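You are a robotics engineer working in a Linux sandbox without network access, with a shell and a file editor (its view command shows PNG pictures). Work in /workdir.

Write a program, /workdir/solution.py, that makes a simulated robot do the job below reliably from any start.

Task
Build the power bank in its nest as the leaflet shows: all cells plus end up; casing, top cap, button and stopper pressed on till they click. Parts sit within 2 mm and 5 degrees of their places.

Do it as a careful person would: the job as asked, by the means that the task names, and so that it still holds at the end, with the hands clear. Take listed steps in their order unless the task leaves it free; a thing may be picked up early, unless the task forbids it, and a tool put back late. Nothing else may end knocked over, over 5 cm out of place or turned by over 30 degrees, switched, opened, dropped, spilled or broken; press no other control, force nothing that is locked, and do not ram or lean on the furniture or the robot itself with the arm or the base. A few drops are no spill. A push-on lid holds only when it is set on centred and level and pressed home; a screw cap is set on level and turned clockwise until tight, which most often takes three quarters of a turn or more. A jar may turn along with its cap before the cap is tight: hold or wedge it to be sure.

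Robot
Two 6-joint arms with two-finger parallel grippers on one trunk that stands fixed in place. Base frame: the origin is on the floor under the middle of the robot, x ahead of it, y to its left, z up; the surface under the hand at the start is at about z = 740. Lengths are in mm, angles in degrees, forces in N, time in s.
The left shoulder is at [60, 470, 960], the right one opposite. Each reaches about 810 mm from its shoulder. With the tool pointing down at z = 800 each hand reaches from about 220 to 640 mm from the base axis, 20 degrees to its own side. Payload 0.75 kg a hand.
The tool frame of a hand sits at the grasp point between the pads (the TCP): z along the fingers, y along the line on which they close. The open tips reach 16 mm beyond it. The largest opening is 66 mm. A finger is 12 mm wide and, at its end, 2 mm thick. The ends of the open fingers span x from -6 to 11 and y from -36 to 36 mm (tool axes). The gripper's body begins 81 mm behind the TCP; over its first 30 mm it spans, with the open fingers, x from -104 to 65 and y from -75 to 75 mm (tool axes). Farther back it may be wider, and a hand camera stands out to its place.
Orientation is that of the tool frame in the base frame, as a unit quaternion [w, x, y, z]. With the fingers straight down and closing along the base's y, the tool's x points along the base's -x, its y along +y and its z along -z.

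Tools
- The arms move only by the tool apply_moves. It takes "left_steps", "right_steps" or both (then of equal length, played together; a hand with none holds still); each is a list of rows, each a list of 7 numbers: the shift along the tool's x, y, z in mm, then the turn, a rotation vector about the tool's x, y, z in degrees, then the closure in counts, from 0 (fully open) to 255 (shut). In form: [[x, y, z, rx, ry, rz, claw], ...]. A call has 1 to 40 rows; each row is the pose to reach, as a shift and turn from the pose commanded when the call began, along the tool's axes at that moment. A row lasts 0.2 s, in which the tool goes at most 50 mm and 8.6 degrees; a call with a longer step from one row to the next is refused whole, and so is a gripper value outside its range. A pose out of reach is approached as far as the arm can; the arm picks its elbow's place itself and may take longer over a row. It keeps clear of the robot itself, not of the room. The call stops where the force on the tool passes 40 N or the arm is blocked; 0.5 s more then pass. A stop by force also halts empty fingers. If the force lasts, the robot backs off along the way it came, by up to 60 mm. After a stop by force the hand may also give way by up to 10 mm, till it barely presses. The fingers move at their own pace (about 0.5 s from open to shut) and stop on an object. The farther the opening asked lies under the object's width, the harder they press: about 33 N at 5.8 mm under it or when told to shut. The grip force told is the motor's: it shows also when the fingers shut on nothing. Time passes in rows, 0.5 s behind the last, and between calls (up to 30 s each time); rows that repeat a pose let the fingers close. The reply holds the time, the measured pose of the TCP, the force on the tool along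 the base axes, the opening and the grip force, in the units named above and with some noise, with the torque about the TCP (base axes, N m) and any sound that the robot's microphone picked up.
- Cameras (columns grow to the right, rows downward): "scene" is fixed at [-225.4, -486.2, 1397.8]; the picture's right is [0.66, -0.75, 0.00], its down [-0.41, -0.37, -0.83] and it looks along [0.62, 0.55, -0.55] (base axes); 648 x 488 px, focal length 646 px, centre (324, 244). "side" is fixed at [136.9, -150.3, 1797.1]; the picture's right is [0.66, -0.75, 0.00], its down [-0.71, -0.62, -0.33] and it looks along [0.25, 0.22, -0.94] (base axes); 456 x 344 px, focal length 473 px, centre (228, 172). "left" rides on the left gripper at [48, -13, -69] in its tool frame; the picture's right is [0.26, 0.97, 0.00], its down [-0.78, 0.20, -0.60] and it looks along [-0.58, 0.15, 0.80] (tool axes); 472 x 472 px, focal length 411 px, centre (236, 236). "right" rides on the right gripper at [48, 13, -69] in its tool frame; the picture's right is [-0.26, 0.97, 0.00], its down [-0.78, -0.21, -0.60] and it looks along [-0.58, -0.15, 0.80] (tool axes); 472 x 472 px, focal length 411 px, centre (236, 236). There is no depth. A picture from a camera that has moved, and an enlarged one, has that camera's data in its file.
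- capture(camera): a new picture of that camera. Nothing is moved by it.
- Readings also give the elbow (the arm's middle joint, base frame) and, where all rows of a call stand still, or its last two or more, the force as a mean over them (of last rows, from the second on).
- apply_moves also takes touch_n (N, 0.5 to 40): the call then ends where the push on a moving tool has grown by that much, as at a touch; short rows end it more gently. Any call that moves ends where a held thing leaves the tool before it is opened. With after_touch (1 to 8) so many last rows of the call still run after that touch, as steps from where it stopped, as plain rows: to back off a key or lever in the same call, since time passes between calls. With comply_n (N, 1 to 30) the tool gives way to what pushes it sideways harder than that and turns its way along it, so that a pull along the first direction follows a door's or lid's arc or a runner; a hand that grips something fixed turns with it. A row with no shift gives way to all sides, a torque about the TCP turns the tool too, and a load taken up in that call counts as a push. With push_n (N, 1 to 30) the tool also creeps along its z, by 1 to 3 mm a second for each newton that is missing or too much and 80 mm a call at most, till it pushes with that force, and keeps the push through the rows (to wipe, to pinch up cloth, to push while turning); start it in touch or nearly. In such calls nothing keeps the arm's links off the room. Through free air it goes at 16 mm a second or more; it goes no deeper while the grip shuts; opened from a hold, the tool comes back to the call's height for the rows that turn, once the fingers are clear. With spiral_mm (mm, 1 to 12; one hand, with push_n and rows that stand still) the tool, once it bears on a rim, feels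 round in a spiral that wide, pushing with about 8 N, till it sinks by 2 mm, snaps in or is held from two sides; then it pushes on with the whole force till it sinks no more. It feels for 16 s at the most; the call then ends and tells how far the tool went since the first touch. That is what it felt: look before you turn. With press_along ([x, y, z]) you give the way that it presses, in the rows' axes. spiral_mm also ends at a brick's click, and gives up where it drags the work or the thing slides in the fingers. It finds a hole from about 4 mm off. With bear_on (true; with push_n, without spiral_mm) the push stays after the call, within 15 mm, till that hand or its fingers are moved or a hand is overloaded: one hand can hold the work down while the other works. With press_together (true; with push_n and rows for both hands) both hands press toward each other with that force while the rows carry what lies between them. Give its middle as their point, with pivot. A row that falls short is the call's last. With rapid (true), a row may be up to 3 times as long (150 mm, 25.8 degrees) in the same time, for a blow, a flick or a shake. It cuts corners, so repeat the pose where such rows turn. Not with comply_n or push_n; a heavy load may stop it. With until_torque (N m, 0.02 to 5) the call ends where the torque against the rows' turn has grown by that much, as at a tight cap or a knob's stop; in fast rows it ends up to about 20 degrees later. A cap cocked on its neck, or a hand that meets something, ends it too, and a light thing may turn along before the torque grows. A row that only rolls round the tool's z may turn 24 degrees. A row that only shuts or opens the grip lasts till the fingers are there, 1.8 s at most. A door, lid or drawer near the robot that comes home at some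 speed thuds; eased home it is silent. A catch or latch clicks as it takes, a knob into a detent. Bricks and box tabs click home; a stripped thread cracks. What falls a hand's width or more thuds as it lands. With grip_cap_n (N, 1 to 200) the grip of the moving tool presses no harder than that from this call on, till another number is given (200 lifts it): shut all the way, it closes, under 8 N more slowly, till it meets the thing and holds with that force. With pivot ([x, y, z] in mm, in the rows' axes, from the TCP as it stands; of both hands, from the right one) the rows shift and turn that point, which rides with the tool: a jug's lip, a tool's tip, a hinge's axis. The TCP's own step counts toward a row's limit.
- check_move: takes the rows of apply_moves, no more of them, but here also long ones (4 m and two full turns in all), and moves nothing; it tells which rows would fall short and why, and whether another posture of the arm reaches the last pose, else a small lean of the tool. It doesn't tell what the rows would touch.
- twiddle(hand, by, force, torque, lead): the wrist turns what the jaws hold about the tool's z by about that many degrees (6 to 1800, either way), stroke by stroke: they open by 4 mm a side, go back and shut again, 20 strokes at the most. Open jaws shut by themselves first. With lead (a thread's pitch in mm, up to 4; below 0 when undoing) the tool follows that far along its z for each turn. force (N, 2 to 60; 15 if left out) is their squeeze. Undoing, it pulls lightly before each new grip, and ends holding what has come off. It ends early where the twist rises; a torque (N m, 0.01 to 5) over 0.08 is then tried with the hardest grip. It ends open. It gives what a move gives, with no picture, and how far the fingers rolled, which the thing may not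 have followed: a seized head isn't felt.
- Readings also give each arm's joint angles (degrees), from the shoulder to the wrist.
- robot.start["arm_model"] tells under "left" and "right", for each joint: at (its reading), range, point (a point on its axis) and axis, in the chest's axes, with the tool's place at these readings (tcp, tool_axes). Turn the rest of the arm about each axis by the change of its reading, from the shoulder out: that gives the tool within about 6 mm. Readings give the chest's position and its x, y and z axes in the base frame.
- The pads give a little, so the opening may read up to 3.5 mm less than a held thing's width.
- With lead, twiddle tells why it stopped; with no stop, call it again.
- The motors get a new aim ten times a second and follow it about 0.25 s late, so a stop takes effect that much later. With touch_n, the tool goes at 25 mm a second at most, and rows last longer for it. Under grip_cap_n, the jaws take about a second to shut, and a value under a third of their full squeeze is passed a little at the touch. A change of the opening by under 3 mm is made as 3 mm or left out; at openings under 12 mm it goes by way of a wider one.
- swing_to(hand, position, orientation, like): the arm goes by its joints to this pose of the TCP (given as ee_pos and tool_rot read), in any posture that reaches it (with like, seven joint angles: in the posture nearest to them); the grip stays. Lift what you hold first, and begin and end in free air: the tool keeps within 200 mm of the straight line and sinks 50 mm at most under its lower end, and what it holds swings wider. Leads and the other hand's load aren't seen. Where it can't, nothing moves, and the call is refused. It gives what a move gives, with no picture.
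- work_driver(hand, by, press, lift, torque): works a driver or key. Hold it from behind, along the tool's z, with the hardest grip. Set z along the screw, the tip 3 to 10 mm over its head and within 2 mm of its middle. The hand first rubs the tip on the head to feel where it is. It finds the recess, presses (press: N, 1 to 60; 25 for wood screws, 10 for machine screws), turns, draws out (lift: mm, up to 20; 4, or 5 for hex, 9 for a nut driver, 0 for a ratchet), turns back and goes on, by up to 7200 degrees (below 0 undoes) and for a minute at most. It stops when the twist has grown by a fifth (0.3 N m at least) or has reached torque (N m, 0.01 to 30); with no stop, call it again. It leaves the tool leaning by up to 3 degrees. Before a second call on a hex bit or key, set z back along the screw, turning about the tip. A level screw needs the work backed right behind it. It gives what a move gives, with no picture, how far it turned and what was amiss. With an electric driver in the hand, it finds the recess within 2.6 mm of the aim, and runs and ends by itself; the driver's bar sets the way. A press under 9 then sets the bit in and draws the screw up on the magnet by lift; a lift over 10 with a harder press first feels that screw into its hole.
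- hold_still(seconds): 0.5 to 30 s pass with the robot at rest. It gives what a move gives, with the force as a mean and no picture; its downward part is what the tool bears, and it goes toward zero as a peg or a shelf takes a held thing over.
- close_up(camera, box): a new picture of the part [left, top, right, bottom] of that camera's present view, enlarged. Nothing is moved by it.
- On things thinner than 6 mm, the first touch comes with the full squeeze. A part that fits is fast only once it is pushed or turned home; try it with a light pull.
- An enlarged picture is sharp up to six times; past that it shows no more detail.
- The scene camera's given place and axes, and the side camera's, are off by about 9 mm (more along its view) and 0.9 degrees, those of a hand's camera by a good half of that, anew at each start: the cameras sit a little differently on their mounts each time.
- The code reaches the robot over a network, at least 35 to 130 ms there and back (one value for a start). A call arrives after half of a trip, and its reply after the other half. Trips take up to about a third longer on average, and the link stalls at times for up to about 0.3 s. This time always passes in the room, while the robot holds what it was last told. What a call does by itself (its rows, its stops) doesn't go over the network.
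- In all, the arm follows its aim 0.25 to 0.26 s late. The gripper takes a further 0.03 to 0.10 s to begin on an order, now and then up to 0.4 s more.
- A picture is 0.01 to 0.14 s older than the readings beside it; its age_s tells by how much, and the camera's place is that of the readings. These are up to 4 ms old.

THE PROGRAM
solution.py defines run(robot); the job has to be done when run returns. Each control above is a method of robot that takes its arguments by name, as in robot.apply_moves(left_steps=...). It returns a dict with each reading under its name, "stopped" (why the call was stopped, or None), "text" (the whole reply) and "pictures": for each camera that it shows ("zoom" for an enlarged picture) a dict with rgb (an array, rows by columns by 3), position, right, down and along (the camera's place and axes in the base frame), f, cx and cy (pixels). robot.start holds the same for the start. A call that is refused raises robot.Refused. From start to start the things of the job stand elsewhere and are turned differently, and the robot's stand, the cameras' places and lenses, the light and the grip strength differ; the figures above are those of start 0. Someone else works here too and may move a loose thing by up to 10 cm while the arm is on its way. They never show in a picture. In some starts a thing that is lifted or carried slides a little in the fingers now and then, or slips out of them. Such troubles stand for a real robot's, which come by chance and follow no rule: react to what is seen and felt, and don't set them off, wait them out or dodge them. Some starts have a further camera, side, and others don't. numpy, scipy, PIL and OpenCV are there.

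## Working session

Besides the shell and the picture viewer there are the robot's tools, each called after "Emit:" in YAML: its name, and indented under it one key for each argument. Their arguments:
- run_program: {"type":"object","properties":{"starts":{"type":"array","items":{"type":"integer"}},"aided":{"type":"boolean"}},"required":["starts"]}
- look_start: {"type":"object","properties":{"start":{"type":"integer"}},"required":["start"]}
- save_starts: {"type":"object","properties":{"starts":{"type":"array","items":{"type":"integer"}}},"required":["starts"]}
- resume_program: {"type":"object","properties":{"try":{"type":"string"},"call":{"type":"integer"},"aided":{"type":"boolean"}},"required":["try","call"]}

Start 0 reads:
time: 0.0
left_ee_pos: [332.9, 121.1, 1002.4]
left_tool_rot: [-0.003, -0.001, 1.0, 0.004]
left_contact_force: [0.1, -0.1, 0.1]
left_ft_torque: [0.0, -0.01, -0.03]
left_grip_width: 66.0
left_gripper_force: 0.1
left_joint angles: [52.0, 17.4, 0.0, 77.6, 0.0, 85.7, 52.0]
left_elbow: [150.1, 355.0, 1228.0]
right_ee_pos: [356.1, -220.5, 1064.5]
right_tool_rot: [-0.003, -0.001, 1.0, -0.003]
right_contact_force: [-0.2, 0.1, 0.5]
right_ft_torque: [-0.01, 0.01, 0.0]
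right_grip_width: 66.0
right_gripper_force: 0.1
right_joint angles: [40.1, 5.7, 0.0, 82.0, 0.0, 92.8, 40.0]
right_elbow: [128.1, -413.0, 1252.9]
chest position: [0.1, 0.0, 960.0]
chest axes: [[1.0, 0.0004, 0.0], [-0.0004, 1.0, 0.0], [0.0, 0.0, 1.0]]
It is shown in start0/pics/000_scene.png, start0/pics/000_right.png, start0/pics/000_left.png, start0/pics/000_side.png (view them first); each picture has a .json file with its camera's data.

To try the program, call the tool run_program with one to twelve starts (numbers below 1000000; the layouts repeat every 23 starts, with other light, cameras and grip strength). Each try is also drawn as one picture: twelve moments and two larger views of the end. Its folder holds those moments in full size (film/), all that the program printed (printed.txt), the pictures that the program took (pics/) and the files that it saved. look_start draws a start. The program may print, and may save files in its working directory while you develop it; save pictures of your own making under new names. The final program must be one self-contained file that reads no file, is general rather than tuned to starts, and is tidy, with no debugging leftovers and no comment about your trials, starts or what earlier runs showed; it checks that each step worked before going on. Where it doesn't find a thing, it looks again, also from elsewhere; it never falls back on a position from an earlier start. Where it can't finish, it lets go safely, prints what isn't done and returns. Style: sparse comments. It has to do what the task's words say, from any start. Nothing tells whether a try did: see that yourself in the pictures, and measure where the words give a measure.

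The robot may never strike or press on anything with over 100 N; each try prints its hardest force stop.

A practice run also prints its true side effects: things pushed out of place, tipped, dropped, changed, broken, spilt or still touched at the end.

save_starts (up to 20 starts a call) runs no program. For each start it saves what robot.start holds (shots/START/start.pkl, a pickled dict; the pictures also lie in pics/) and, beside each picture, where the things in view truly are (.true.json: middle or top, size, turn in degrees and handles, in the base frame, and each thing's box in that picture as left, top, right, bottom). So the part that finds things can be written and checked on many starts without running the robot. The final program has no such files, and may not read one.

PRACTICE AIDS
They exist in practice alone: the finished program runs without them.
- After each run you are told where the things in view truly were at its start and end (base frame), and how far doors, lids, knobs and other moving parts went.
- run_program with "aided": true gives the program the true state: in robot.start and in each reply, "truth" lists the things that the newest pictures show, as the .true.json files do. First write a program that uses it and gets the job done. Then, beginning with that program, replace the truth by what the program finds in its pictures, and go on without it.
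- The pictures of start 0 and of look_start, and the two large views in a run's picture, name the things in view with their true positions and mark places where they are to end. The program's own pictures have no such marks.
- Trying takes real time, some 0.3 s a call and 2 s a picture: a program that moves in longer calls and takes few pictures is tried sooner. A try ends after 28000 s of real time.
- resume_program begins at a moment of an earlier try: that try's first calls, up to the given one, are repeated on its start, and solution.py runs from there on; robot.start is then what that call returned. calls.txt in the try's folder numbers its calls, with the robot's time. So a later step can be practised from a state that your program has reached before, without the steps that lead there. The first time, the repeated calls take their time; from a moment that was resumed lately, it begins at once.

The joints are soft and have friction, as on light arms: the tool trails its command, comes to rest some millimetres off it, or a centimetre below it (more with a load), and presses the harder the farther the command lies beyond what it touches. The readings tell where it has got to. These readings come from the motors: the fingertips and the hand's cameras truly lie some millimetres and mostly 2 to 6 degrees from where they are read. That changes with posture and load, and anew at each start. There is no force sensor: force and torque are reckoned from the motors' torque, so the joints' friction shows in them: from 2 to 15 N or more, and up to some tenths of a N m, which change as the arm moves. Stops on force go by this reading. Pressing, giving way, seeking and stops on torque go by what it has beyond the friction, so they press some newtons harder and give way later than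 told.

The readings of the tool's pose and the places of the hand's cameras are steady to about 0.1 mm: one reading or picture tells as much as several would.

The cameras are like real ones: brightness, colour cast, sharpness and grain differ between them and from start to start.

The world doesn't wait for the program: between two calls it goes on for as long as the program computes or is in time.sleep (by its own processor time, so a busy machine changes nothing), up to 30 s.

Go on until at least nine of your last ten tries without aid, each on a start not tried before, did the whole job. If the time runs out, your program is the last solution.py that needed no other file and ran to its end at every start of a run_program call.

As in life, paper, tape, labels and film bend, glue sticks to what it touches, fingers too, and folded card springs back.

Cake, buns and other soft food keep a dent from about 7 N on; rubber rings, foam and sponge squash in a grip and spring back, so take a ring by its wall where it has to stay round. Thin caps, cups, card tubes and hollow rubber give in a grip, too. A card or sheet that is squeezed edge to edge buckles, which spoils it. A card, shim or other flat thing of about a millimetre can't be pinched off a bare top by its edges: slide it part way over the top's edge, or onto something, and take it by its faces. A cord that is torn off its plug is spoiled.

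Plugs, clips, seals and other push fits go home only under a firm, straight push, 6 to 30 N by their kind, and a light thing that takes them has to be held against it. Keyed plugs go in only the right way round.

```bash
cd /workdir; ls -laR . | head -50; for f in start0/pics/*.json; do echo $f; cat $f; echo; done; nproc; free -g; python3 -c "import sys,numpy,scipy,cv2,PIL;print(sys.version,numpy.__version__,scipy.__version__,cv2.__version__,PIL.__version__)"
```

```text
.:
total 16
drwxr-xr-x  4 agent agent 4096 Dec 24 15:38 .
drwxr-xr-x 22 root  root  4096 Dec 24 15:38 ..
drwxr-xr-x  2 agent agent 4096 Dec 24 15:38 pics
drwxr-xr-x  3 agent agent 4096 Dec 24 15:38 start0

./pics:
total 8
drwxr-xr-x 2 agent agent 4096 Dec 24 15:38 .
drwxr-xr-x 4 agent agent 4096 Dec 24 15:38 ..

./start0:
total 12
drwxr-xr-x 3 agent agent 4096 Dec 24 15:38 .
drwxr-xr-x 4 agent agent 4096 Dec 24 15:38 ..
drwxr-xr-x 2 agent agent 4096 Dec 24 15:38 pics

./start0/pics:
total 1360
drwxr-xr-x 2 agent agent   4096 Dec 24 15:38 .
drwxr-xr-x 3 agent agent   4096 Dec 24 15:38 ..
-rw-r--r-- 1 agent agent    194 Jan  1  1970 000_left.json
-rw-r--r-- 1 agent agent 379406 Jan  1  1970 000_left.png
-rw-r--r-- 1 agent agent    198 Jan  1  1970 000_right.json
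-rw-r--r-- 1 agent agent 263405 Jan  1  1970 000_right.png
-rw-r--r-- 1 agent agent    198 Jan  1  1970 000_scene.json
-rw-r--r-- 1 agent agent 457535 Jan  1  1970 000_scene.png
-rw-r--r-- 1 agent agent    196 Jan  1  1970 000_side.json
-rw-r--r-- 1 agent agent 261886 Jan  1  1970 000_side.png
start0/pics/000_left.json
{"position": [286.0, 107.7, 1072.5], "right": [-0.259, 0.9659, 0.0108], "down": [0.7793, 0.2023, 0.5931], "along": [0.5707, 0.1621, -0.805], "f": 410.6, "cx": 236.0, "cy": 236.0, "age_s": 0.048}
start0/pics/000_right.json
{"position": [308.5, -207.2, 1133.7], "right": [0.2529, 0.9674, -0.0083], "down": [0.7806, -0.199, 0.5925], "along": [0.5715, -0.1564, -0.8056], "f": 410.6, "cx": 236.0, "cy": 236.0, "age_s": 0.029}
start0/pics/000_scene.json
{"position": [-225.4, -486.2, 1397.8], "right": [0.6628, -0.7488, 0.0], "down": [-0.4137, -0.3662, -0.8335], "along": [0.6241, 0.5525, -0.5525], "f": 646.2, "cx": 324.0, "cy": 244.0, "age_s": 0.026}
start0/pics/000_side.json
{"position": [136.9, -150.3, 1797.1], "right": [0.6597, -0.7515, 0.0], "down": [-0.709, -0.6224, -0.3316], "along": [0.2492, 0.2188, -0.9434], "f": 472.6, "cx": 228.0, "cy": 172.0, "age_s": 0.016}
2
               total        used        free      shared  buff/cache   available
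Mem:               3           0           3           0           0           3
Swap:              0           0           0
3.13.15 (main, Aug  5 2026, 12:25:43) [GCC 15.3.0] 2.3.5 1.16.1 4.12.0 12.3.0
```

View /workdir/start0/pics/000_scene.png

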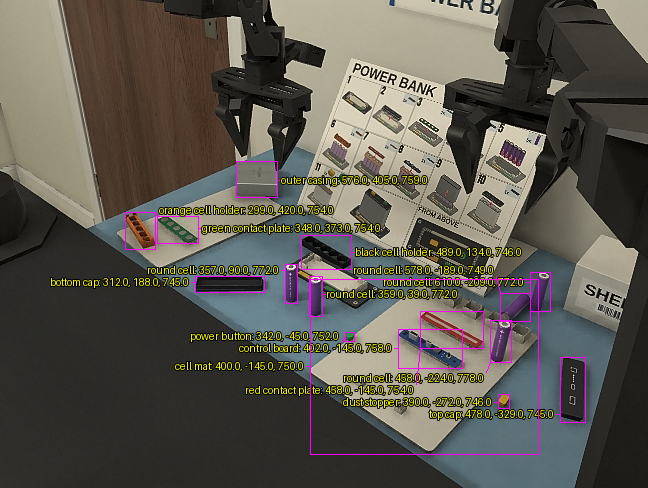

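View /workdir/start0/pics/000_right.png

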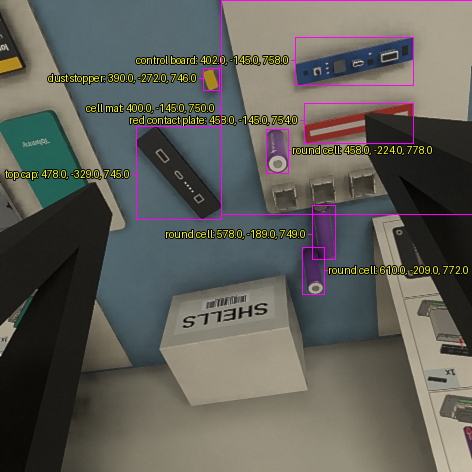

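View /workdir/start0/pics/000_left.png

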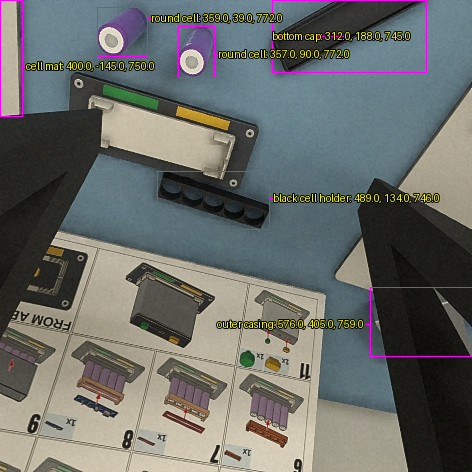

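View /workdir/start0/pics/000_side.png

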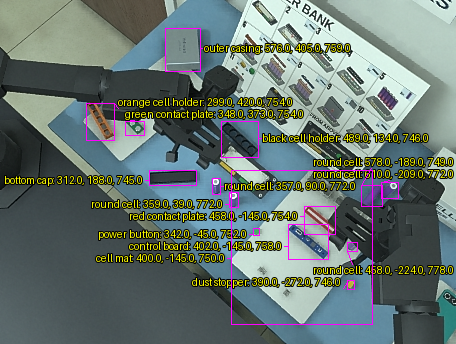

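Emit:
save_starts:
  starts: [0,1,2,3,4,5,6,7,8,9,10,11]

```text
shots/0: start.pkl, pics/000_scene.true.json, pics/000_right.true.json, pics/000_left.true.json, pics/000_side.true.json
shots/1: start.pkl, pics/000_scene.true.json, pics/000_right.true.json, pics/000_left.true.json, pics/000_side.true.json
shots/2: start.pkl, pics/000_scene.true.json, pics/000_right.true.json, pics/000_left.true.json, pics/000_side.true.json
shots/3: start.pkl, pics/000_scene.true.json, pics/000_right.true.json, pics/000_left.true.json, pics/000_side.true.json
shots/4: start.pkl, pics/000_scene.true.json, pics/000_right.true.json, pics/000_left.true.json, pics/000_side.true.json
shots/5: start.pkl, pics/000_scene.true.json, pics/000_right.true.json, pics/000_left.true.json, pics/000_side.true.json
shots/6: start.pkl, pics/000_scene.true.json, pics/000_right.true.json, pics/000_left.true.json, pics/000_side.true.json
shots/7: start.pkl, pics/000_scene.true.json, pics/000_right.true.json, pics/000_left.true.json, pics/000_side.true.json
shots/8: start.pkl, pics/000_scene.true.json, pics/000_right.true.json, pics/000_left.true.json, pics/000_side.true.json
shots/9: start.pkl, pics/000_scene.true.json, pics/000_right.true.json, pics/000_left.true.json, pics/000_side.true.json
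shots/10: start.pkl, pics/000_scene.true.json, pics/000_right.true.json, pics/000_left.true.json, pics/000_side.true.json
shots/11: start.pkl, pics/000_scene.true.json, pics/000_right.true.json, pics/000_left.true.json, pics/000_side.true.json
```

```bash
cd /workdir; ls -R shots/0; cat shots/0/pics/000_scene.true.json; echo; python3 -c "
import pickle
d=pickle.load(open('shots/0/start.pkl','rb'))
for k,v in d.items():
    if k=='pictures':
        for c,p in v.items(): print(c,{a:(b.shape if a=='rgb' else b) for a,b in p.items()})
    else: print(k,':',v)
"
```

```text
shots/0:
pics
start.pkl

shots/0/pics:
000_left.json
000_left.png
000_left.true.json
000_right.json
000_right.png
000_right.true.json
000_scene.json
000_scene.png
000_scene.true.json
000_side.json
000_side.png
000_side.true.json
{"time_s": 0.0, "things": [{"name": "bottom cap", "centre": [312.0, 188.0, 745.0], "size": [110.0, 29.0, 11.0], "yaw": 135.0, "tilt": 0, "foot_top_z": [740.0, 751.0], "box": [195, 276, 264, 292]}, {"name": "green contact plate", "centre": [348.0, 373.0, 754.0], "size": [104.0, 22.0, 3.0], "yaw": -95.0, "tilt": 0, "foot_top_z": [753.0, 756.0], "box": [157, 216, 198, 243]}, {"name": "black cell holder", "centre": [489.0, 134.0, 746.0], "size": [104.0, 22.0, 12.0], "yaw": -93.0, "tilt": 0, "foot_top_z": [740.0, 752.0], "box": [301, 235, 351, 269]}, {"name": "round cell", "centre": [357.0, 90.0, 772.0], "size": [18.0, 18.0, 65.0], "yaw": -38.0, "tilt": 0, "foot_top_z": [740.0, 805.0], "box": [285, 264, 297, 303]}, {"name": "round cell", "centre": [359.0, 39.0, 772.0], "size": [18.0, 18.0, 65.0], "yaw": 143.0, "tilt": 0, "foot_top_z": [740.0, 805.0], "box": [309, 276, 322, 316]}, {"name": "round cell", "centre": [610.0, -209.0, 772.0], "size": [18.0, 18.0, 65.0], "yaw": 160.0, "tilt":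 0, "foot_top_z": [740.0, 805.0], "box": [530, 272, 550, 311]}, {"name": "round cell", "centre": [578.0, -189.0, 749.0], "size": [18.0, 18.0, 65.0], "yaw": 90.0, "tilt": 90, "foot_top_z": [738.0, 760.0], "box": [500, 293, 530, 321]}, {"name": "round cell", "centre": [458.0, -224.0, 778.0], "size": [18.0, 18.0, 65.0], "yaw": -61.0, "tilt": 0, "foot_top_z": [746.0, 811.0], "box": [490, 320, 511, 362]}, {"name": "orange cell holder", "centre": [299.0, 420.0, 754.0], "size": [104.0, 22.0, 15.0], "yaw": -107.0, "tilt": 0, "foot_top_z": [746.0, 761.0], "box": [125, 212, 155, 249]}, {"name": "red contact plate", "centre": [458.0, -145.0, 754.0], "size": [100.0, 19.0, 2.0], "yaw": -90.0, "tilt": 0, "foot_top_z": [753.0, 755.0], "box": [420, 311, 483, 348]}, {"name": "control board", "centre": [402.0, -145.0, 758.0], "size": [100.0, 19.0, 11.0], "yaw": -90.0, "tilt": 0, "foot_top_z": [753.0, 764.0], "box": [398, 329, 462, 368]}, {"name": "outer casing", "centre": [576.0, 405.0, 759.0], "size": [110.0, 29.0, 82.0], "yaw": 47.0, "tilt": 93, "foot_top_z": [740.0, 778.0], "box": [236, 161, 277, 197]}, {"name": "top cap", "centre": [478.0, -329.0, 745.0], "size": [110.0, 29.0, 10.0], "yaw": 23.0, "tilt": 0, "foot_top_z": [740.0, 750.0], "box": [560, 357, 585, 422]}, {"name": "power button", "centre": [342.0, -45.0, 752.0], "size": [13.0, 13.0, 12.0], "yaw": 80.0, "tilt": 0, "foot_top_z": [746.0, 758.0], "box": [345, 332, 354, 341]}, {"name": "dust stopper", "centre": [390.0, -272.0, 746.0], "size": [17.0, 10.0, 12.0], "yaw": -174.0, "tilt": 0, "foot_top_z": [740.0, 752.0], "box": [498, 394, 509, 408]}, {"name": "cell mat", "centre": [400.0, -145.0, 750.0], "size": [205.0, 290.0, 20.0], "yaw": -90.0, "tilt": 0, "foot_top_z": [740.0, 760.0], "box": [310, 279, 538, 454]}]}
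stopped : None
text : time: 0.0
left_ee_pos: [332.9, 121.1, 1002.4]
left_tool_rot: [-0.003, -0.001, 1.0, 0.004]
left_contact_force: [0.1, -0.1, 0.1]
left_ft_torque: [0.0, -0.01, -0.03]
left_grip_width: 66.0
left_gripper_force: 0.1
left_joint angles: [52.0, 17.4, 0.0, 77.6, 0.0, 85.7, 52.0]
left_elbow: [150.1, 355.0, 1228.0]
right_ee_pos: [356.1, -220.5, 1064.5]
right_tool_rot: [-0.003, -0.001, 1.0, -0.003]
right_contact_force: [-0.2, 0.1, 0.5]
right_ft_torque: [-0.01, 0.01, 0.0]
right_grip_width: 66.0
right_gripper_force: 0.1
right_joint angles: [40.1, 5.7, 0.0, 82.0, 0.0, 92.8, 40.0]
right_elbow: [128.1, -413.0, 1252.9]
chest position: [0.1, 0.0, 960.0]
chest axes: [[1.0, 0.0004, 0.0], [-0.0004, 1.0, 0.0], [0.0, 0.0, 1.0]]
time : 0.0
left_ee_pos : [332.9, 121.1, 1002.4]
left_tool_rot : [-0.003, -0.001, 1.0, 0.004]
left_contact_force : [0.1, -0.1, 0.1]
left_ft_torque : [0.0, -0.01, -0.03]
left_grip_width : 66.0
left_gripper_force : 0.1
left_joint angles : [52.0, 17.4, 0.0, 77.6, 0.0, 85.7, 52.0]
left_elbow : [150.1, 355.0, 1228.0]
right_ee_pos : [356.1, -220.5, 1064.5]
right_tool_rot : [-0.003, -0.001, 1.0, -0.003]
right_contact_force : [-0.2, 0.1, 0.5]
right_ft_torque : [-0.01, 0.01, 0.0]
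right_grip_width : 66.0
right_gripper_force : 0.1
right_joint angles : [40.1, 5.7, 0.0, 82.0, 0.0, 92.8, 40.0]
right_elbow : [128.1, -413.0, 1252.9]
chest position : [0.1, 0.0, 960.0]
chest axes : [[1.0, 0.0004, 0.0], [-0.0004, 1.0, 0.0], [0.0, 0.0, 1.0]]
scene {'position': array([-225.4, -486.2, 1397.8]), 'right': array([ 0.6628, -0.7488,  0.    ]), 'down': array([-0.4137, -0.3662, -0.8335]), 'along': array([ 0.6241,  0.5525, -0.5525]), 'f': 646.2, 'cx': 324.0, 'cy': 244.0, 'age_s': 0.026, 'rgb': (488, 648, 3)}
right {'position': array([ 308.5, -207.2, 1133.7]), 'right': array([ 0.2529,  0.9674, -0.0083]), 'down': array([ 0.7806, -0.199 ,  0.5925]), 'along': array([ 0.5715, -0.1564, -0.8056]), 'f': 410.6, 'cx': 236.0, 'cy': 236.0, 'age_s': 0.029, 'rgb': (472, 472, 3)}
left {'position': array([ 286. ,  107.7, 1072.5]), 'right': array([-0.259 ,  0.9659,  0.0108]), 'down': array([0.7793, 0.2023, 0.5931]), 'along': array([ 0.5707,  0.1621, -0.805 ]), 'f': 410.6, 'cx': 236.0, 'cy': 236.0, 'age_s': 0.048, 'rgb': (472, 472, 3)}
side {'position': array([ 136.9, -150.3, 1797.1]), 'right': array([ 0.6597, -0.7515,  0.    ]), 'down': array([-0.709 , -0.6224, -0.3316]), 'along': array([ 0.2492,  0.2188, -0.9434]), 'f': 472.6, 'cx': 228.0, 'cy': 172.0, 'age_s': 0.016, 'rgb': (344, 456, 3)}
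arm_model : {'left': {'at': [51.96, 17.42, 0.0, 77.59, 0.03, 85.68, 51.97], 'range': [[-175.0, 175.0], [-104.0, 70.0], [0.0, 0.0], [2.0, 178.0], [-175.0, 175.0], [-105.0, 126.0], [-175.0, 175.0]], 'point': [[60.0, 470.0, -48.0], [60.0, 470.0, 0.0], [60.0, 470.0, 0.0], [150.4, 354.5, 268.4], [273.1, 197.6, 250.9], [334.5, 119.2, 242.2], [333.7, 120.1, 137.5]], 'axis': [[0.0, 0.0, -1.0], [0.7876, 0.6162, 0.0], [0.0, 0.0, 0.0], [0.7876, 0.6162, 0.0], [-0.6139, 0.7845, 0.0874], [0.7875, 0.6163, -0.0006], [0.0079, -0.0092, 0.9999]], 'slides': [False, False, False, False, False, False, False], 'tcp': [333.0, 121.0, 42.5], 'tool_axes': [[-1.0, -0.0011, 0.0071], [-0.001, 1.0, 0.0092], [-0.0071, 0.0092, -0.9999]]}, 'right': {'at': [40.13, 5.71, 0.0, 82.05, 0.02, 92.84, 40.02], 'range': [[-175.0, 175.0], [-104.0, 70.0], [0.0, 0.0], [2.0, 178.0], [-175.0, 175.0], [-105.0, 126.0], [-175.0, 175.0]], 'point': [[60.0, -470.0, -48.1], [60.0, -470.0, 0.0], [60.0, -470.0, 0.0], [128.1, -412.6, 292.6], [280.9, -283.8, 300.4], [357.3, -219.4, 304.3], [356.5, -220.1, 199.6]], 'axis': [[0.0, 0.0, 1.0], [-0.6445, 0.7646, 0.0], [0.0, 0.0, 0.0], [-0.6445, 0.7646, 0.0], [0.764, 0.644, 0.0391], [-0.6445, 0.7646, 0.0003], [-0.0082, -0.0066, -0.9999]], 'slides': [False, False, False, False, False, False, False], 'tcp': [355.8, -220.7, 104.6], 'tool_axes': [[-1.0, -0.0011, 0.0074], [-0.0011, 1.0, -0.0066], [-0.0074, -0.0066, -1.0]]}}
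```

Emit:
save_starts:
  starts: [12,13,14,15,16,17,18,19,20,21,22]

```text
shots/12: start.pkl, pics/000_scene.true.json, pics/000_right.true.json, pics/000_left.true.json, pics/000_side.true.json
shots/13: start.pkl, pics/000_scene.true.json, pics/000_right.true.json, pics/000_left.true.json, pics/000_side.true.json
shots/14: start.pkl, pics/000_scene.true.json, pics/000_right.true.json, pics/000_left.true.json, pics/000_side.true.json
shots/15: start.pkl, pics/000_scene.true.json, pics/000_right.true.json, pics/000_left.true.json, pics/000_side.true.json
shots/16: start.pkl, pics/000_scene.true.json, pics/000_right.true.json, pics/000_left.true.json, pics/000_side.true.json
shots/17: start.pkl, pics/000_scene.true.json, pics/000_right.true.json, pics/000_left.true.json, pics/000_side.true.json
shots/18: start.pkl, pics/000_scene.true.json, pics/000_right.true.json, pics/000_left.true.json, pics/000_side.true.json
shots/19: start.pkl, pics/000_scene.true.json, pics/000_right.true.json, pics/000_left.true.json, pics/000_side.true.json
shots/20: start.pkl, pics/000_scene.true.json, pics/000_right.true.json, pics/000_left.true.json, pics/000_side.true.json
shots/21: start.pkl, pics/000_scene.true.json, pics/000_right.true.json, pics/000_left.true.json, pics/000_side.true.json
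shots/22: start.pkl, pics/000_scene.true.json, pics/000_right.true.json, pics/000_left.true.json, pics/000_side.true.json
```

```bash
cd /workdir; mkdir -p dev tmp; cat > dev/lay.py <<'E'
import json,glob,pickle,numpy as np
for s in range(23):
    T={}
    print('== start',s)
    seen=[]
    for f in sorted(glob.glob(f'shots/{s}/pics/*.true.json')):
        for t in json.load(open(f))['things']:
            k=(t['name'],tuple(t['centre']))
            if k in seen: continue
            seen.append(k)
            T[k]=t
    for k,t in sorted(T.items()):
        print('  ',t['name'].ljust(20),t['centre'],t['size'],t['yaw'],t['tilt'],t['foot_top_z'],{a:b for a,b in t.items() if a not in('name','centre','size','yaw','tilt','foot_top_z','box')} or '')
E
python3 dev/lay.py | head -120
```

```text
== start 0
   black cell holder    [489.0, 134.0, 746.0] [104.0, 22.0, 12.0] -93.0 0 [740.0, 752.0] 
   bottom cap           [312.0, 188.0, 745.0] [110.0, 29.0, 11.0] 135.0 0 [740.0, 751.0] 
   cell mat             [400.0, -145.0, 750.0] [205.0, 290.0, 20.0] -90.0 0 [740.0, 760.0] 
   control board        [402.0, -145.0, 758.0] [100.0, 19.0, 11.0] -90.0 0 [753.0, 764.0] 
   dust stopper         [390.0, -272.0, 746.0] [17.0, 10.0, 12.0] -174.0 0 [740.0, 752.0] 
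   green contact plate  [348.0, 373.0, 754.0] [104.0, 22.0, 3.0] -95.0 0 [753.0, 756.0] 
   orange cell holder   [299.0, 420.0, 754.0] [104.0, 22.0, 15.0] -107.0 0 [746.0, 761.0] 
   outer casing         [576.0, 405.0, 759.0] [110.0, 29.0, 82.0] 47.0 93 [740.0, 778.0] 
   power button         [342.0, -45.0, 752.0] [13.0, 13.0, 12.0] 80.0 0 [746.0, 758.0] 
   red contact plate    [458.0, -145.0, 754.0] [100.0, 19.0, 2.0] -90.0 0 [753.0, 755.0] 
   round cell           [357.0, 90.0, 772.0] [18.0, 18.0, 65.0] -38.0 0 [740.0, 805.0] 
   round cell           [359.0, 39.0, 772.0] [18.0, 18.0, 65.0] 143.0 0 [740.0, 805.0] 
   round cell           [458.0, -224.0, 778.0] [18.0, 18.0, 65.0] -61.0 0 [746.0, 811.0] 
   round cell           [578.0, -189.0, 749.0] [18.0, 18.0, 65.0] 90.0 90 [738.0, 760.0] 
   round cell           [610.0, -209.0, 772.0] [18.0, 18.0, 65.0] 160.0 0 [740.0, 805.0] 
   top cap              [478.0, -329.0, 745.0] [110.0, 29.0, 10.0] 23.0 0 [740.0, 750.0] 
== start 1
   black cell holder    [548.0, 175.0, 746.0] [104.0, 22.0, 12.0] 156.0 0 [740.0, 752.0] 
   bottom cap           [421.0, 68.0, 749.0] [110.0, 29.0, 11.0] -130.0 4 [740.0, 758.0] 
   control board        [432.0, -159.0, 758.0] [100.0, 19.0, 11.0] -89.0 0 [753.0, 764.0] 
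   dust stopper         [498.0, 58.0, 756.0] [17.0, 10.0, 12.0] -126.0 0 [750.0, 762.0] 
   green contact plate  [382.0, 386.0, 754.0] [104.0, 22.0, 3.0] -109.0 0 [753.0, 756.0] 
   narrow parts mat     [440.0, 366.0, 746.0] [150.0, 290.0, 13.0] -109.0 0 [740.0, 753.0] 
   orange cell holder   [520.0, 284.0, 754.0] [104.0, 22.0, 15.0] -32.0 0 [746.0, 761.0] 
   outer casing         [564.0, 416.0, 759.0] [110.0, 29.0, 82.0] 164.0 96 [740.0, 778.0] 
   power button         [332.0, 77.0, 746.0] [13.0, 13.0, 12.0] -132.0 0 [740.0, 752.0] 
   red contact plate    [488.0, -158.0, 754.0] [100.0, 19.0, 2.0] -89.0 0 [753.0, 755.0] 
   round cell           [324.0, 196.0, 772.0] [18.0, 18.0, 65.0] -10.0 0 [740.0, 805.0] 
   round cell           [479.0, -233.0, 778.0] [18.0, 18.0, 65.0] 64.0 0 [746.0, 811.0] 
   round cell           [551.0, -117.0, 778.0] [18.0, 18.0, 65.0] -89.0 0 [746.0, 811.0] 
   round cell           [552.0, -197.0, 778.0] [18.0, 18.0, 65.0] -89.0 0 [746.0, 811.0] 
   round cell           [641.0, -199.0, 772.0] [18.0, 18.0, 65.0] -81.0 0 [740.0, 805.0] 
   top cap              [474.0, -19.0, 745.0] [110.0, 29.0, 10.0] -4.0 0 [740.0, 750.0] 
== start 2
   black cell holder    [334.0, 163.0, 746.0] [104.0, 22.0, 12.0] 147.0 0 [740.0, 752.0] 
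   bottom cap           [306.0, 341.0, 751.0] [110.0, 29.0, 11.0] -91.0 0 [746.0, 757.0] 
   cell mat             [450.0, -145.0, 750.0] [205.0, 290.0, 20.0] -90.0 0 [740.0, 760.0] 
   control board        [452.0, -145.0, 758.0] [100.0, 19.0, 11.0] -90.0 0 [753.0, 764.0] 
   dust stopper         [551.0, 104.0, 746.0] [17.0, 10.0, 12.0] 86.0 0 [740.0, 752.0] 
   green contact plate  [363.0, 340.0, 754.0] [104.0, 22.0, 3.0] -91.0 0 [753.0, 756.0] 
   orange cell holder   [517.0, 336.0, 754.0] [104.0, 22.0, 15.0] -132.0 0 [746.0, 761.0] 
   outer casing         [516.0, 198.0, 754.0] [110.0, 29.0, 82.0] -3.0 90 [740.0, 769.0] 
   power button         [312.0, -206.0, 752.0] [13.0, 13.0, 12.0] -48.0 0 [746.0, 758.0] 
   red contact plate    [508.0, -145.0, 754.0] [100.0, 19.0, 2.0] -90.0 0 [753.0, 755.0] 
   round cell           [487.0, -235.0, 778.0] [18.0, 18.0, 65.0] -95.0 0 [746.0, 811.0] 
   round cell           [504.0, -295.0, 772.0] [18.0, 18.0, 65.0] -93.0 0 [740.0, 805.0] 
   round cell           [543.0, -112.0, 778.0] [18.0, 18.0, 65.0] -146.0 0 [746.0, 811.0] 
   round cell           [550.0, -150.0, 778.0] [18.0, 18.0, 65.0] 144.0 0 [746.0, 811.0] 
   round cell           [584.0, 62.0, 772.0] [18.0, 18.0, 65.0] 164.0 0 [740.0, 805.0] 
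   top cap              [343.0, 69.0, 745.0] [110.0, 29.0, 10.0] -3.0 0 [740.0, 750.0] 
== start 3
   black cell holder    [470.0, 335.0, 752.0] [104.0, 22.0, 12.0] 95.0 0 [746.0, 758.0] 
   bottom cap           [336.0, 118.0, 745.0] [110.0, 29.0, 11.0] 103.0 0 [740.0, 751.0] 
   cell mat             [445.0, -128.0, 750.0] [205.0, 290.0, 20.0] -88.0 0 [740.0, 760.0] 
   control board        [447.0, -128.0, 758.0] [100.0, 19.0, 11.0] -88.0 0 [753.0, 764.0] 
   dust stopper         [313.0, -289.0, 746.0] [17.0, 10.0, 12.0] 78.0 0 [740.0, 752.0] 
   green contact plate  [393.0, 302.0, 754.0] [104.0, 22.0, 3.0] -89.0 0 [753.0, 756.0] 
   orange cell holder   [415.0, 54.0, 748.0] [104.0, 22.0, 15.0] -72.0 0 [740.0, 755.0] 
   outer casing         [323.0, 277.0, 760.0] [110.0, 29.0, 82.0] 105.0 90 [746.0, 775.0] 
   power button         [448.0, -216.0, 752.0] [13.0, 13.0, 12.0] -30.0 0 [746.0, 758.0] 
   red contact plate    [503.0, -125.0, 754.0] [100.0, 19.0, 2.0] -88.0 0 [753.0, 755.0] 
   round cell           [332.0, 24.0, 772.0] [18.0, 18.0, 65.0] -109.0 0 [740.0, 805.0] 
   round cell           [497.0, -283.0, 772.0] [18.0, 18.0, 65.0] -74.0 0 [740.0, 805.0] 
   round cell           [562.0, -264.0, 772.0] [18.0, 18.0, 65.0] -143.0 0 [740.0, 805.0] 
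   round cell           [566.0, -83.0, 778.0] [18.0, 18.0, 65.0] -88.0 0 [746.0, 811.0] 
   round cell           [647.0, -192.0, 772.0] [18.0, 18.0, 65.0] -102.0 0 [740.0, 805.0] 
   top cap              [387.0, -30.0, 751.0] [110.0, 29.0, 10.0] -180.0 0 [746.0, 756.0] 
== start 4
   black cell holder    [442.0, 425.0, 752.0] [104.0, 22.0, 12.0] 105.0 0 [746.0, 758.0] 
   bottom cap           [336.0, 87.0, 745.0] [110.0, 29.0, 11.0] -168.0 0 [740.0, 751.0] 
   cell mat             [431.0, -154.0, 750.0] [205.0, 290.0, 20.0] -95.0 0 [740.0, 760.0] 
   control board        [433.0, -154.0, 758.0] [100.0, 19.0, 11.0] -95.0 0 [753.0, 764.0] 
   dust stopper         [614.0, -307.0, 746.0] [17.0, 10.0, 12.0] 161.0 0 [740.0, 752.0] 
   green contact plate  [375.0, 368.0, 754.0] [104.0, 22.0, 3.0] -98.0 0 [753.0, 756.0] 
   orange cell holder   [425.0, 193.0, 748.0] [104.0, 22.0, 15.0] -92.0 0 [740.0, 755.0] 
   outer casing         [549.0, 416.0, 760.0] [110.0, 29.0, 82.0] -82.0 90 [746.0, 775.0] 
   power button         [553.0, 45.0, 746.0] [13.0, 13.0, 12.0] 89.0 0 [740.0, 752.0] 
   red contact plate    [489.0, -160.0, 754.0] [100.0, 19.0, 2.0] -95.0 0 [753.0, 755.0] 
   round cell           [323.0, -280.0, 749.0] [18.0, 18.0, 65.0] 174.0 90 [738.0, 760.0] 
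   round cell           [341.0, -91.0, 778.0] [18.0, 18.0, 65.0] -52.0 0 [746.0, 811.0] 
   round cell           [381.0, -149.0, 778.0] [18.0, 18.0, 65.0] 52.0 0 [746.0, 811.0] 
   round cell           [409.0, -7.0, 772.0] [18.0, 18.0, 65.0] 137.0 0 [740.0, 805.0] 
   round cell           [684.0, -183.0, 772.0] [18.0, 18.0, 65.0] -124.0 0 [740.0, 805.0] 
   top cap              [449.0, -294.0, 749.0] [110.0, 29.0, 10.0] 98.0 4 [740.0, 757.0] 
== start 5
   black cell holder    [364.0, 69.0, 746.0] [104.0, 22.0, 12.0] -74.0 0 [740.0, 752.0] 
   bottom cap           [404.0, 218.0, 745.0] [110.0, 29.0, 11.0] -2.0 0 [740.0, 751.0] 
   control board        [430.0, -163.0, 758.0] [100.0, 19.0, 11.0] -93.0 0 [753.0, 764.0] 
   dust stopper         [485.0, 73.0, 756.0] [17.0, 10.0, 12.0] 91.0 0 [750.0, 762.0] 
   green contact plate  [379.0, 350.0, 754.0] [104.0, 22.0, 3.0] -96.0 0 [753.0, 756.0] 
   narrow parts mat     [440.0, 344.0, 746.0] [150.0, 290.0, 13.0] -96.0 0 [740.0, 753.0] 
   orange cell holder   [541.0, 163.0, 751.0] [104.0, 22.0, 15.0] 4.0 16 [740.0, 762.0] 
   outer casing         [609.0, 363.0, 759.0] [110.0, 29.0, 82.0] -34.0 88 [740.0, 778.0] 
   power button         [496.0, -49.0, 746.0] [13.0, 13.0, 12.0] -8.0 90 [737.0, 756.0] 
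   red contact plate    [486.0, -166.0, 754.0] [100.0, 19.0, 2.0] -93.0 0 [753.0, 755.0] 
   round cell           [338.0, -239.0, 778.0] [18.0, 18.0, 65.0] 150.0 0 [746.0, 811.0] 
   round cell           [550.0, -169.0, 778.0] [18.0, 18.0, 65.0] -93.0 0 [746.0, 811.0] 
   round cell           [552.0, -129.0, 778.0] [18.0, 18.0, 65.0] -93.0 0 [746.0, 811.0] 
   round cell           [584.0, 18.0, 772.0] [18.0, 18.0, 65.0] -91.0 0 [740.0, 805.0] 
   round cell           [619.0, -179.0, 772.0] [18.0, 18.0, 65.0] -35.0 0 [740.0, 805.0] 
   top cap              [374.0, -65.0, 751.0] [110.0, 29.0, 10.0] 159.0 0 [746.0, 756.0] 
== start 6
   black cell holder    [460.0, 303.0, 752.0] [104.0, 22.0, 12.0] -90.0 0 [746.0, 758.0] 
   bottom cap           [391.0, 209.0, 749.0] [110.0, 29.0, 11.0] -15.0 8 [740.0, 758.0] 
   cell mat             [485.0, -206.0, 750.0] [205.0, 290.0, 20.0] -93.0 0 [740.0, 760.0] 
   control board        [487.0, -207.0, 758.0] [100.0, 19.0, 11.0] -93.0 0 [753.0, 764.0] 
   dust stopper         [568.0, 113.0, 745.0] [17.0, 10.0, 12.0] 177.0 90 [740.0, 750.0] 
   green contact plate  [405.0, 303.0, 754.0] [104.0, 22.0, 3.0] -90.0 0 [753.0, 756.0] 
   orange cell holder   [568.0, 242.0, 754.0] [104.0, 22.0, 15.0] -72.0 0 [746.0, 761.0] 
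   outer casing         [411.0, 396.0, 759.0] [110.0, 29.0, 82.0] 12.0 85 [740.0, 778.0] 
   power button         [569.0, -282.0, 752.0] [13.0, 13.0, 12.0] 98.0 0 [746.0, 758.0] 
   red contact plate    [543.0, -209.0, 754.0] [100.0, 19.0, 2.0] -93.0 0 [753.0, 755.0] 
   round cell           [472.0, 126.0, 772.0] [18.0, 18.0, 65.0] -38.0 0 [740.0, 805.0] 
   round cell           [486.0, 193.0, 772.0] [18.0, 18.0, 65.0] 124.0 0 [740.0, 805.0] 
   round cell           [513.0, -306.0, 778.0] [18.0, 18.0, 65.0] -142.0 0 [746.0, 811.0] 
   round cell           [519.0, -126.0, 778.0] [18.0, 18.0, 65.0] 145.0 0 [746.0, 811.0] 
   round cell           [640.0, -38.0, 772.0] [18.0, 18.0, 65.0] 83.0 0 [740.0, 805.0] 
   top cap              [482.0, 25.0, 748.0] [110.0, 29.0, 10.0] -113.0 6 [740.0, 757.0] 
== start 7Traceback (most recent call last):
  File "/workdir/dev/lay.py", line 13, in <module>
    print('  ',t['name'].ljust(20),t['centre'],t['size'],t['yaw'],t['tilt'],t['foot_top_z'],{a:b for a,b in t.items() if a not in('name','centre','size','yaw','tilt','foot_top_z','box')} or '')
    ~~~~~^^^^^^^^^^^^^^^^^^^^^^^^^^^^^^^^^^^^^^^^^^^^^^^^^^^^^^^^^^^^^^^^^^^^^^^^^^^^^^^^^^^^^^^^^^^^^^^^^^^^^^^^^^^^^^^^^^^^^^^^^^^^^^^^^^^^^^^^^^^^^^^^^^^^^^^^^^^^^^^^^^^^^^^^^^^^^^^^^^^^^^^^
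BrokenPipeError: [Errno 32] Broken pipe
```

```bash
cd /workdir; cat > dev/mont.py <<'E'
import sys,cv2,numpy as np
def mont(files,cols,out,scale=1.0):
    ims=[cv2.imread(f) for f in files]
    ims=[cv2.resize(i,None,fx=scale,fy=scale,interpolation=cv2.INTER_AREA if scale<1 else cv2.INTER_CUBIC) for i in ims]
    h=max(i.shape[0] for i in ims);w=max(i.shape[1] for i in ims)
    rows=(len(ims)+cols-1)//cols
    M=np.zeros((rows*h,cols*w,3),np.uint8)
    for n,i in enumerate(ims):
        M[n//cols*h:n//cols*h+i.shape[0],n%cols*w:n%cols*w+i.shape[1]]=i
        cv2.putText(M,'/'.join(files[n].split('/')[-3:]),(n%cols*w+3,n//cols*h+12),0,0.4,(0,255,255),1)
    cv2.imwrite(out,M)
if __name__=='__main__':
    mont(sys.argv[4:],int(sys.argv[2]),sys.argv[1],float(sys.argv[3]))
E
python3 dev/mont.py tmp/m1.png 3 1 shots/{1,2,3,4,5,6}/pics/000_scene.png
```

```text
(no output)
```

View /workdir/tmp/m1.png

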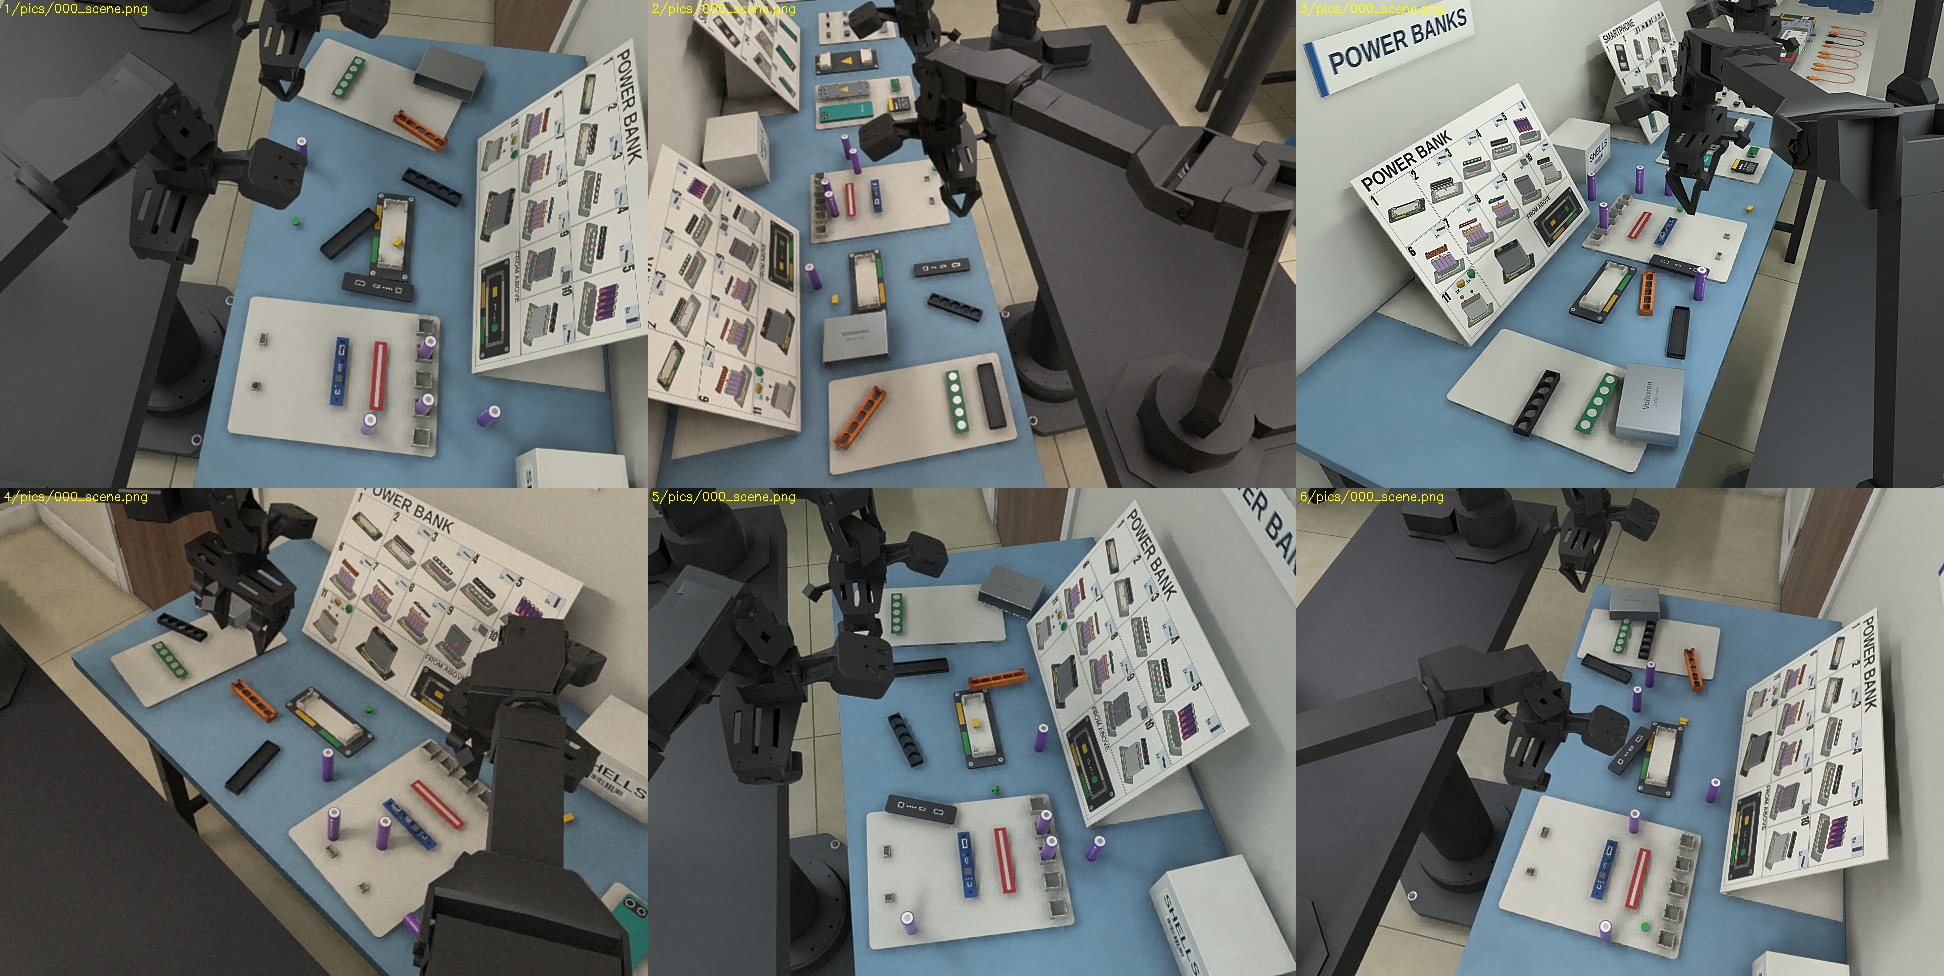

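```bash
cd /workdir; python3 dev/mont.py tmp/m1.png 3 1 shots/{7,8,9,10,11,12,13,14}/pics/000_scene.png; python3 dev/mont.py tmp/m2.png 3 1 shots/{15,16,17,18,19,20,21,22}/pics/000_scene.png; cat > dev/lay2.py <<'E'
import json,glob,pickle,numpy as np
ab={'black cell holder':'blk','bottom cap':'bot','cell mat':'MAT','control board':'brd','dust stopper':'stp','green contact plate':'grn','orange cell holder':'org','outer casing':'cas','power button':'btn','red contact plate':'red','round cell':'c','top cap':'top','narrow parts mat':'NMAT'}
for s in range(7,23):
    T={}
    for f in sorted(glob.glob(f'shots/{s}/pics/*.true.json')):
        for t in json.load(open(f))['things']:
            T[(t['name'],tuple(t['centre']))]=t
    print(s,'; '.join('%s %d,%d,%d y%d%s'%(ab.get(t['name'],t['name']),*t['centre'],t['yaw'],' T%d'%t['tilt'] if t['tilt'] else '') for k,t in sorted(T.items())))
E
python3 dev/lay2.py
```

```text
7 blk 323,76,746 y23; bot 307,217,745 y97; MAT 400,-95,750 y-90; brd 402,-95,758 y-90; stp 514,35,746 y-82; grn 339,365,754 y-90; org 377,244,751 y-78 T3; cas 526,163,754 y-90 T90; btn 336,19,746 y112; red 458,-95,754 y-90; c 311,-136,778 y111; c 460,252,772 y151; c 522,-95,778 y-90; c 570,-63,770 y175 T41; c 605,-125,772 y23; top 517,-277,745 y34
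8 blk 412,97,749 y-78 T3; bot 485,199,751 y95; MAT 456,-227,750 y-87; brd 458,-227,758 y-87; stp 582,-43,746 y73 T180; grn 386,221,754 y-90; NMAT 447,221,746 y-90; org 397,-35,748 y-141; cas 634,295,758 y-14 T89; red 514,-224,754 y-87; c 332,-330,778 y157; c 552,-123,778 y-74; c 557,-81,749 y-90 T90; c 578,-220,778 y-87; c 732,-272,772 y114; top 384,-282,751 y91
9 blk 416,33,746 y-81; bot 304,333,751 y-102 T5; brd 452,-245,758 y-90; stp 441,-407,746 y-111; grn 365,245,754 y-92; NMAT 426,243,746 y-92; org 590,302,752 y-179 T5; cas 580,12,754 y-97 T90; btn 634,-268,746 y-70; red 508,-245,754 y-90; c 356,-24,772 y-93; c 360,-108,772 y84; c 366,-395,772 y105; c 572,-245,778 y-90; c 696,-271,772 y-42; top 380,-283,751 y-105
10 blk 556,291,752 y-78; bot 366,459,749 y-20 T8; brd 452,-145,758 y-90; stp 554,101,746 y-130; grn 383,364,754 y-95; NMAT 443,359,746 y-95; org 354,200,748 y122; cas 492,181,758 y-7 T85; btn 410,83,746 y-158; red 508,-145,754 y-90; c 334,-143,778 y-147; c 572,-185,778 y-90; c 572,-105,778 y-90; c 585,-20,772 y80; c 620,-137,772 y-72; top 371,29,745 y171
11 blk 317,364,752 y77; bot 495,174,750 y-44 T5; brd 427,-125,758 y-91; stp 284,75,746 y37; grn 366,330,754 y-94; NMAT 427,326,746 y-94; org 500,371,754 y-79; cas 668,400,754 y-7 T90; btn 483,45,756 y-166; red 483,-126,754 y-91; c 328,-54,778 y11; c 464,-226,778 y158; c 547,-127,778 y-91; c 578,88,772 y-162; c 621,-165,772 y15; top 368,-55,751 y87
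12 blk 456,200,746 y-179; bot 370,415,750 y114 T5; MAT 500,-145,750 y-90; brd 502,-145,758 y-90; stp 348,-18,746 y158; grn 434,326,754 y-89; org 499,425,751 y165 T20; cas 667,405,759 y162 T91; btn 341,143,746 y-101; red 558,-145,754 y-90; c 363,-163,778 y68; c 364,-217,778 y-135; c 368,-81,778 y-112; c 410,37,772 y-162; c 528,-284,772 y41; top 577,-46,751 y22
13 blk 496,219,752 y-46; bot 337,148,750 y111 T5; MAT 450,-245,750 y-90; brd 452,-245,758 y-90; stp 404,-344,752 y179; grn 393,234,754 y-90; NMAT 454,234,746 y-90; org 344,-23,748 y161; cas 576,234,787 y-90; red 508,-245,754 y-90; c 422,-156,778 y-12; c 530,-323,778 y89; c 572,-245,778 y-90; c 572,-10,772 y-106; c 650,-275,772 y21; top 596,-414,745 y46
14 blk 417,230,752 y-93; bot 333,27,745 y-37; brd 435,-247,758 y-93; stp 514,-57,752 y104; grn 362,233,754 y-93; NMAT 423,229,746 y-93; org 478,325,752 y111 T5; cas 425,126,758 y177 T85; btn 572,-109,746 y147; red 491,-250,754 y-93; c 394,-46,772 y110; c 556,-213,778 y-93; c 562,-398,772 y131; c 606,-337,749 y94 T90; c 608,-254,759 y104 T72; top 326,-110,749 y-107 T4
15 blk 555,374,752 y34; bot 579,152,745 y80; MAT 450,-45,750 y-90; brd 452,-45,758 y-90; stp 366,113,746 y-51 T180; grn 388,411,754 y-92; org 340,194,748 y178; cas 579,484,760 y-72 T88; btn 332,-225,746 y-36; red 508,-45,754 y-90; c 370,-124,778 y-99; c 407,97,749 y-6 T90; c 471,33,778 y139; c 543,-105,778 y-57; c 572,-207,772 y-71; top 394,-45,751 y-90
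16 blk 441,226,752 y-90; bot 303,275,751 y102; MAT 450,-245,750 y-90; brd 452,-245,758 y-90; stp 293,3,746 y1; grn 386,226,754 y-90; org 600,307,752 y-163 T11; cas 532,115,758 y21 T93; btn 513,-29,752 y-111; red 508,-245,754 y-90; c 388,-57,772 y24; c 402,-278,778 y-62; c 403,79,772 y-14; c 535,-415,772 y134; c 559,-43,772 y16; top 378,-14,745 y1
17 blk 572,426,751 y-30 T6; bot 301,391,751 y-89; brd 450,-81,758 y-88; stp 300,-186,748 y-8 T59; grn 358,392,754 y-89; NMAT 419,394,746 y-89; org 432,377,754 y64; cas 405,211,758 y149 T90; btn 435,43,746 y-43 T180; red 506,-80,754 y-88; c 533,252,772 y-138; c 534,-228,772 y46; c 569,-38,778 y-88; c 633,-208,772 y171; c 672,-127,772 y-14; top 386,25,750 y88 T6
18 blk 469,71,746 y21; bot 295,291,749 y-89 T16; brd 445,-230,758 y-94; stp 356,-126,752 y22; grn 395,235,754 y-85; NMAT 456,240,746 y-85; org 327,59,748 y-39; cas 625,295,759 y-31 T88; btn 551,-60,746 y120; red 501,-234,754 y-94; c 341,-19,772 y114; c 386,-141,778 y-4; c 538,-286,778 y-177; c 569,-389,772 y156; c 644,-280,772 y48; top 414,-417,745 y6
19 blk 511,317,750 y-19 T7; bot 389,176,745 y106; MAT 443,-131,750 y-87; brd 445,-131,758 y-87; stp 373,-153,752 y-47; grn 382,392,754 y-81; org 497,12,748 y-4; cas 567,473,760 y20 T90; btn 396,39,746 y-11; red 500,-128,754 y-87; c 374,-77,778 y94; c 478,196,778 y170; c 518,-222,778 y132; c 557,201,772 y51; c 634,-171,772 y144; top 412,-244,749 y168 T10
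20 blk 627,-39,746 y108; bot 348,273,751 y84; MAT 494,-265,750 y-86; brd 496,-265,758 y-86; stp 369,-99,746 y-146; grn 421,226,754 y-89; org 411,10,748 y74; cas 560,187,760 y-125 T90; btn 558,-361,752 y8; red 552,-262,754 y-86; c 514,91,772 y95; c 613,-217,778 y-86; c 614,-455,772 y118; c 618,-297,778 y-86; c 677,-258,749 y92 T90; top 487,-396,749 y78 T4
21 blk 310,105,746 y-161; bot 458,224,745 y165; MAT 400,-95,750 y-90; brd 402,-95,758 y-90; stp 491,77,746 y-45; grn 336,388,754 y-80; org 305,224,748 y142; cas 499,474,760 y111 T90; btn 280,48,746 y-8; red 458,-95,754 y-90; c 331,-64,778 y149; c 360,-106,778 y-33; c 486,-6,778 y-11; c 576,-136,772 y165; c 582,-211,772 y87; top 348,-187,751 y-87
22 blk 312,185,746 y84; bot 419,186,745 y46; MAT 450,-145,750 y-90; brd 452,-145,758 y-90; stp 280,-85,746 y-45; grn 387,331,754 y-94; org 567,195,751 y73 T3; cas 389,87,754 y24 T90; btn 466,-10,746 y-51; red 508,-145,754 y-90; c 345,-52,778 y-70; c 364,-237,778 y158; c 504,2,778 y-27; c 572,-145,778 y-90; c 685,-176,772 y-38; top 398,-328,745 y-5
```

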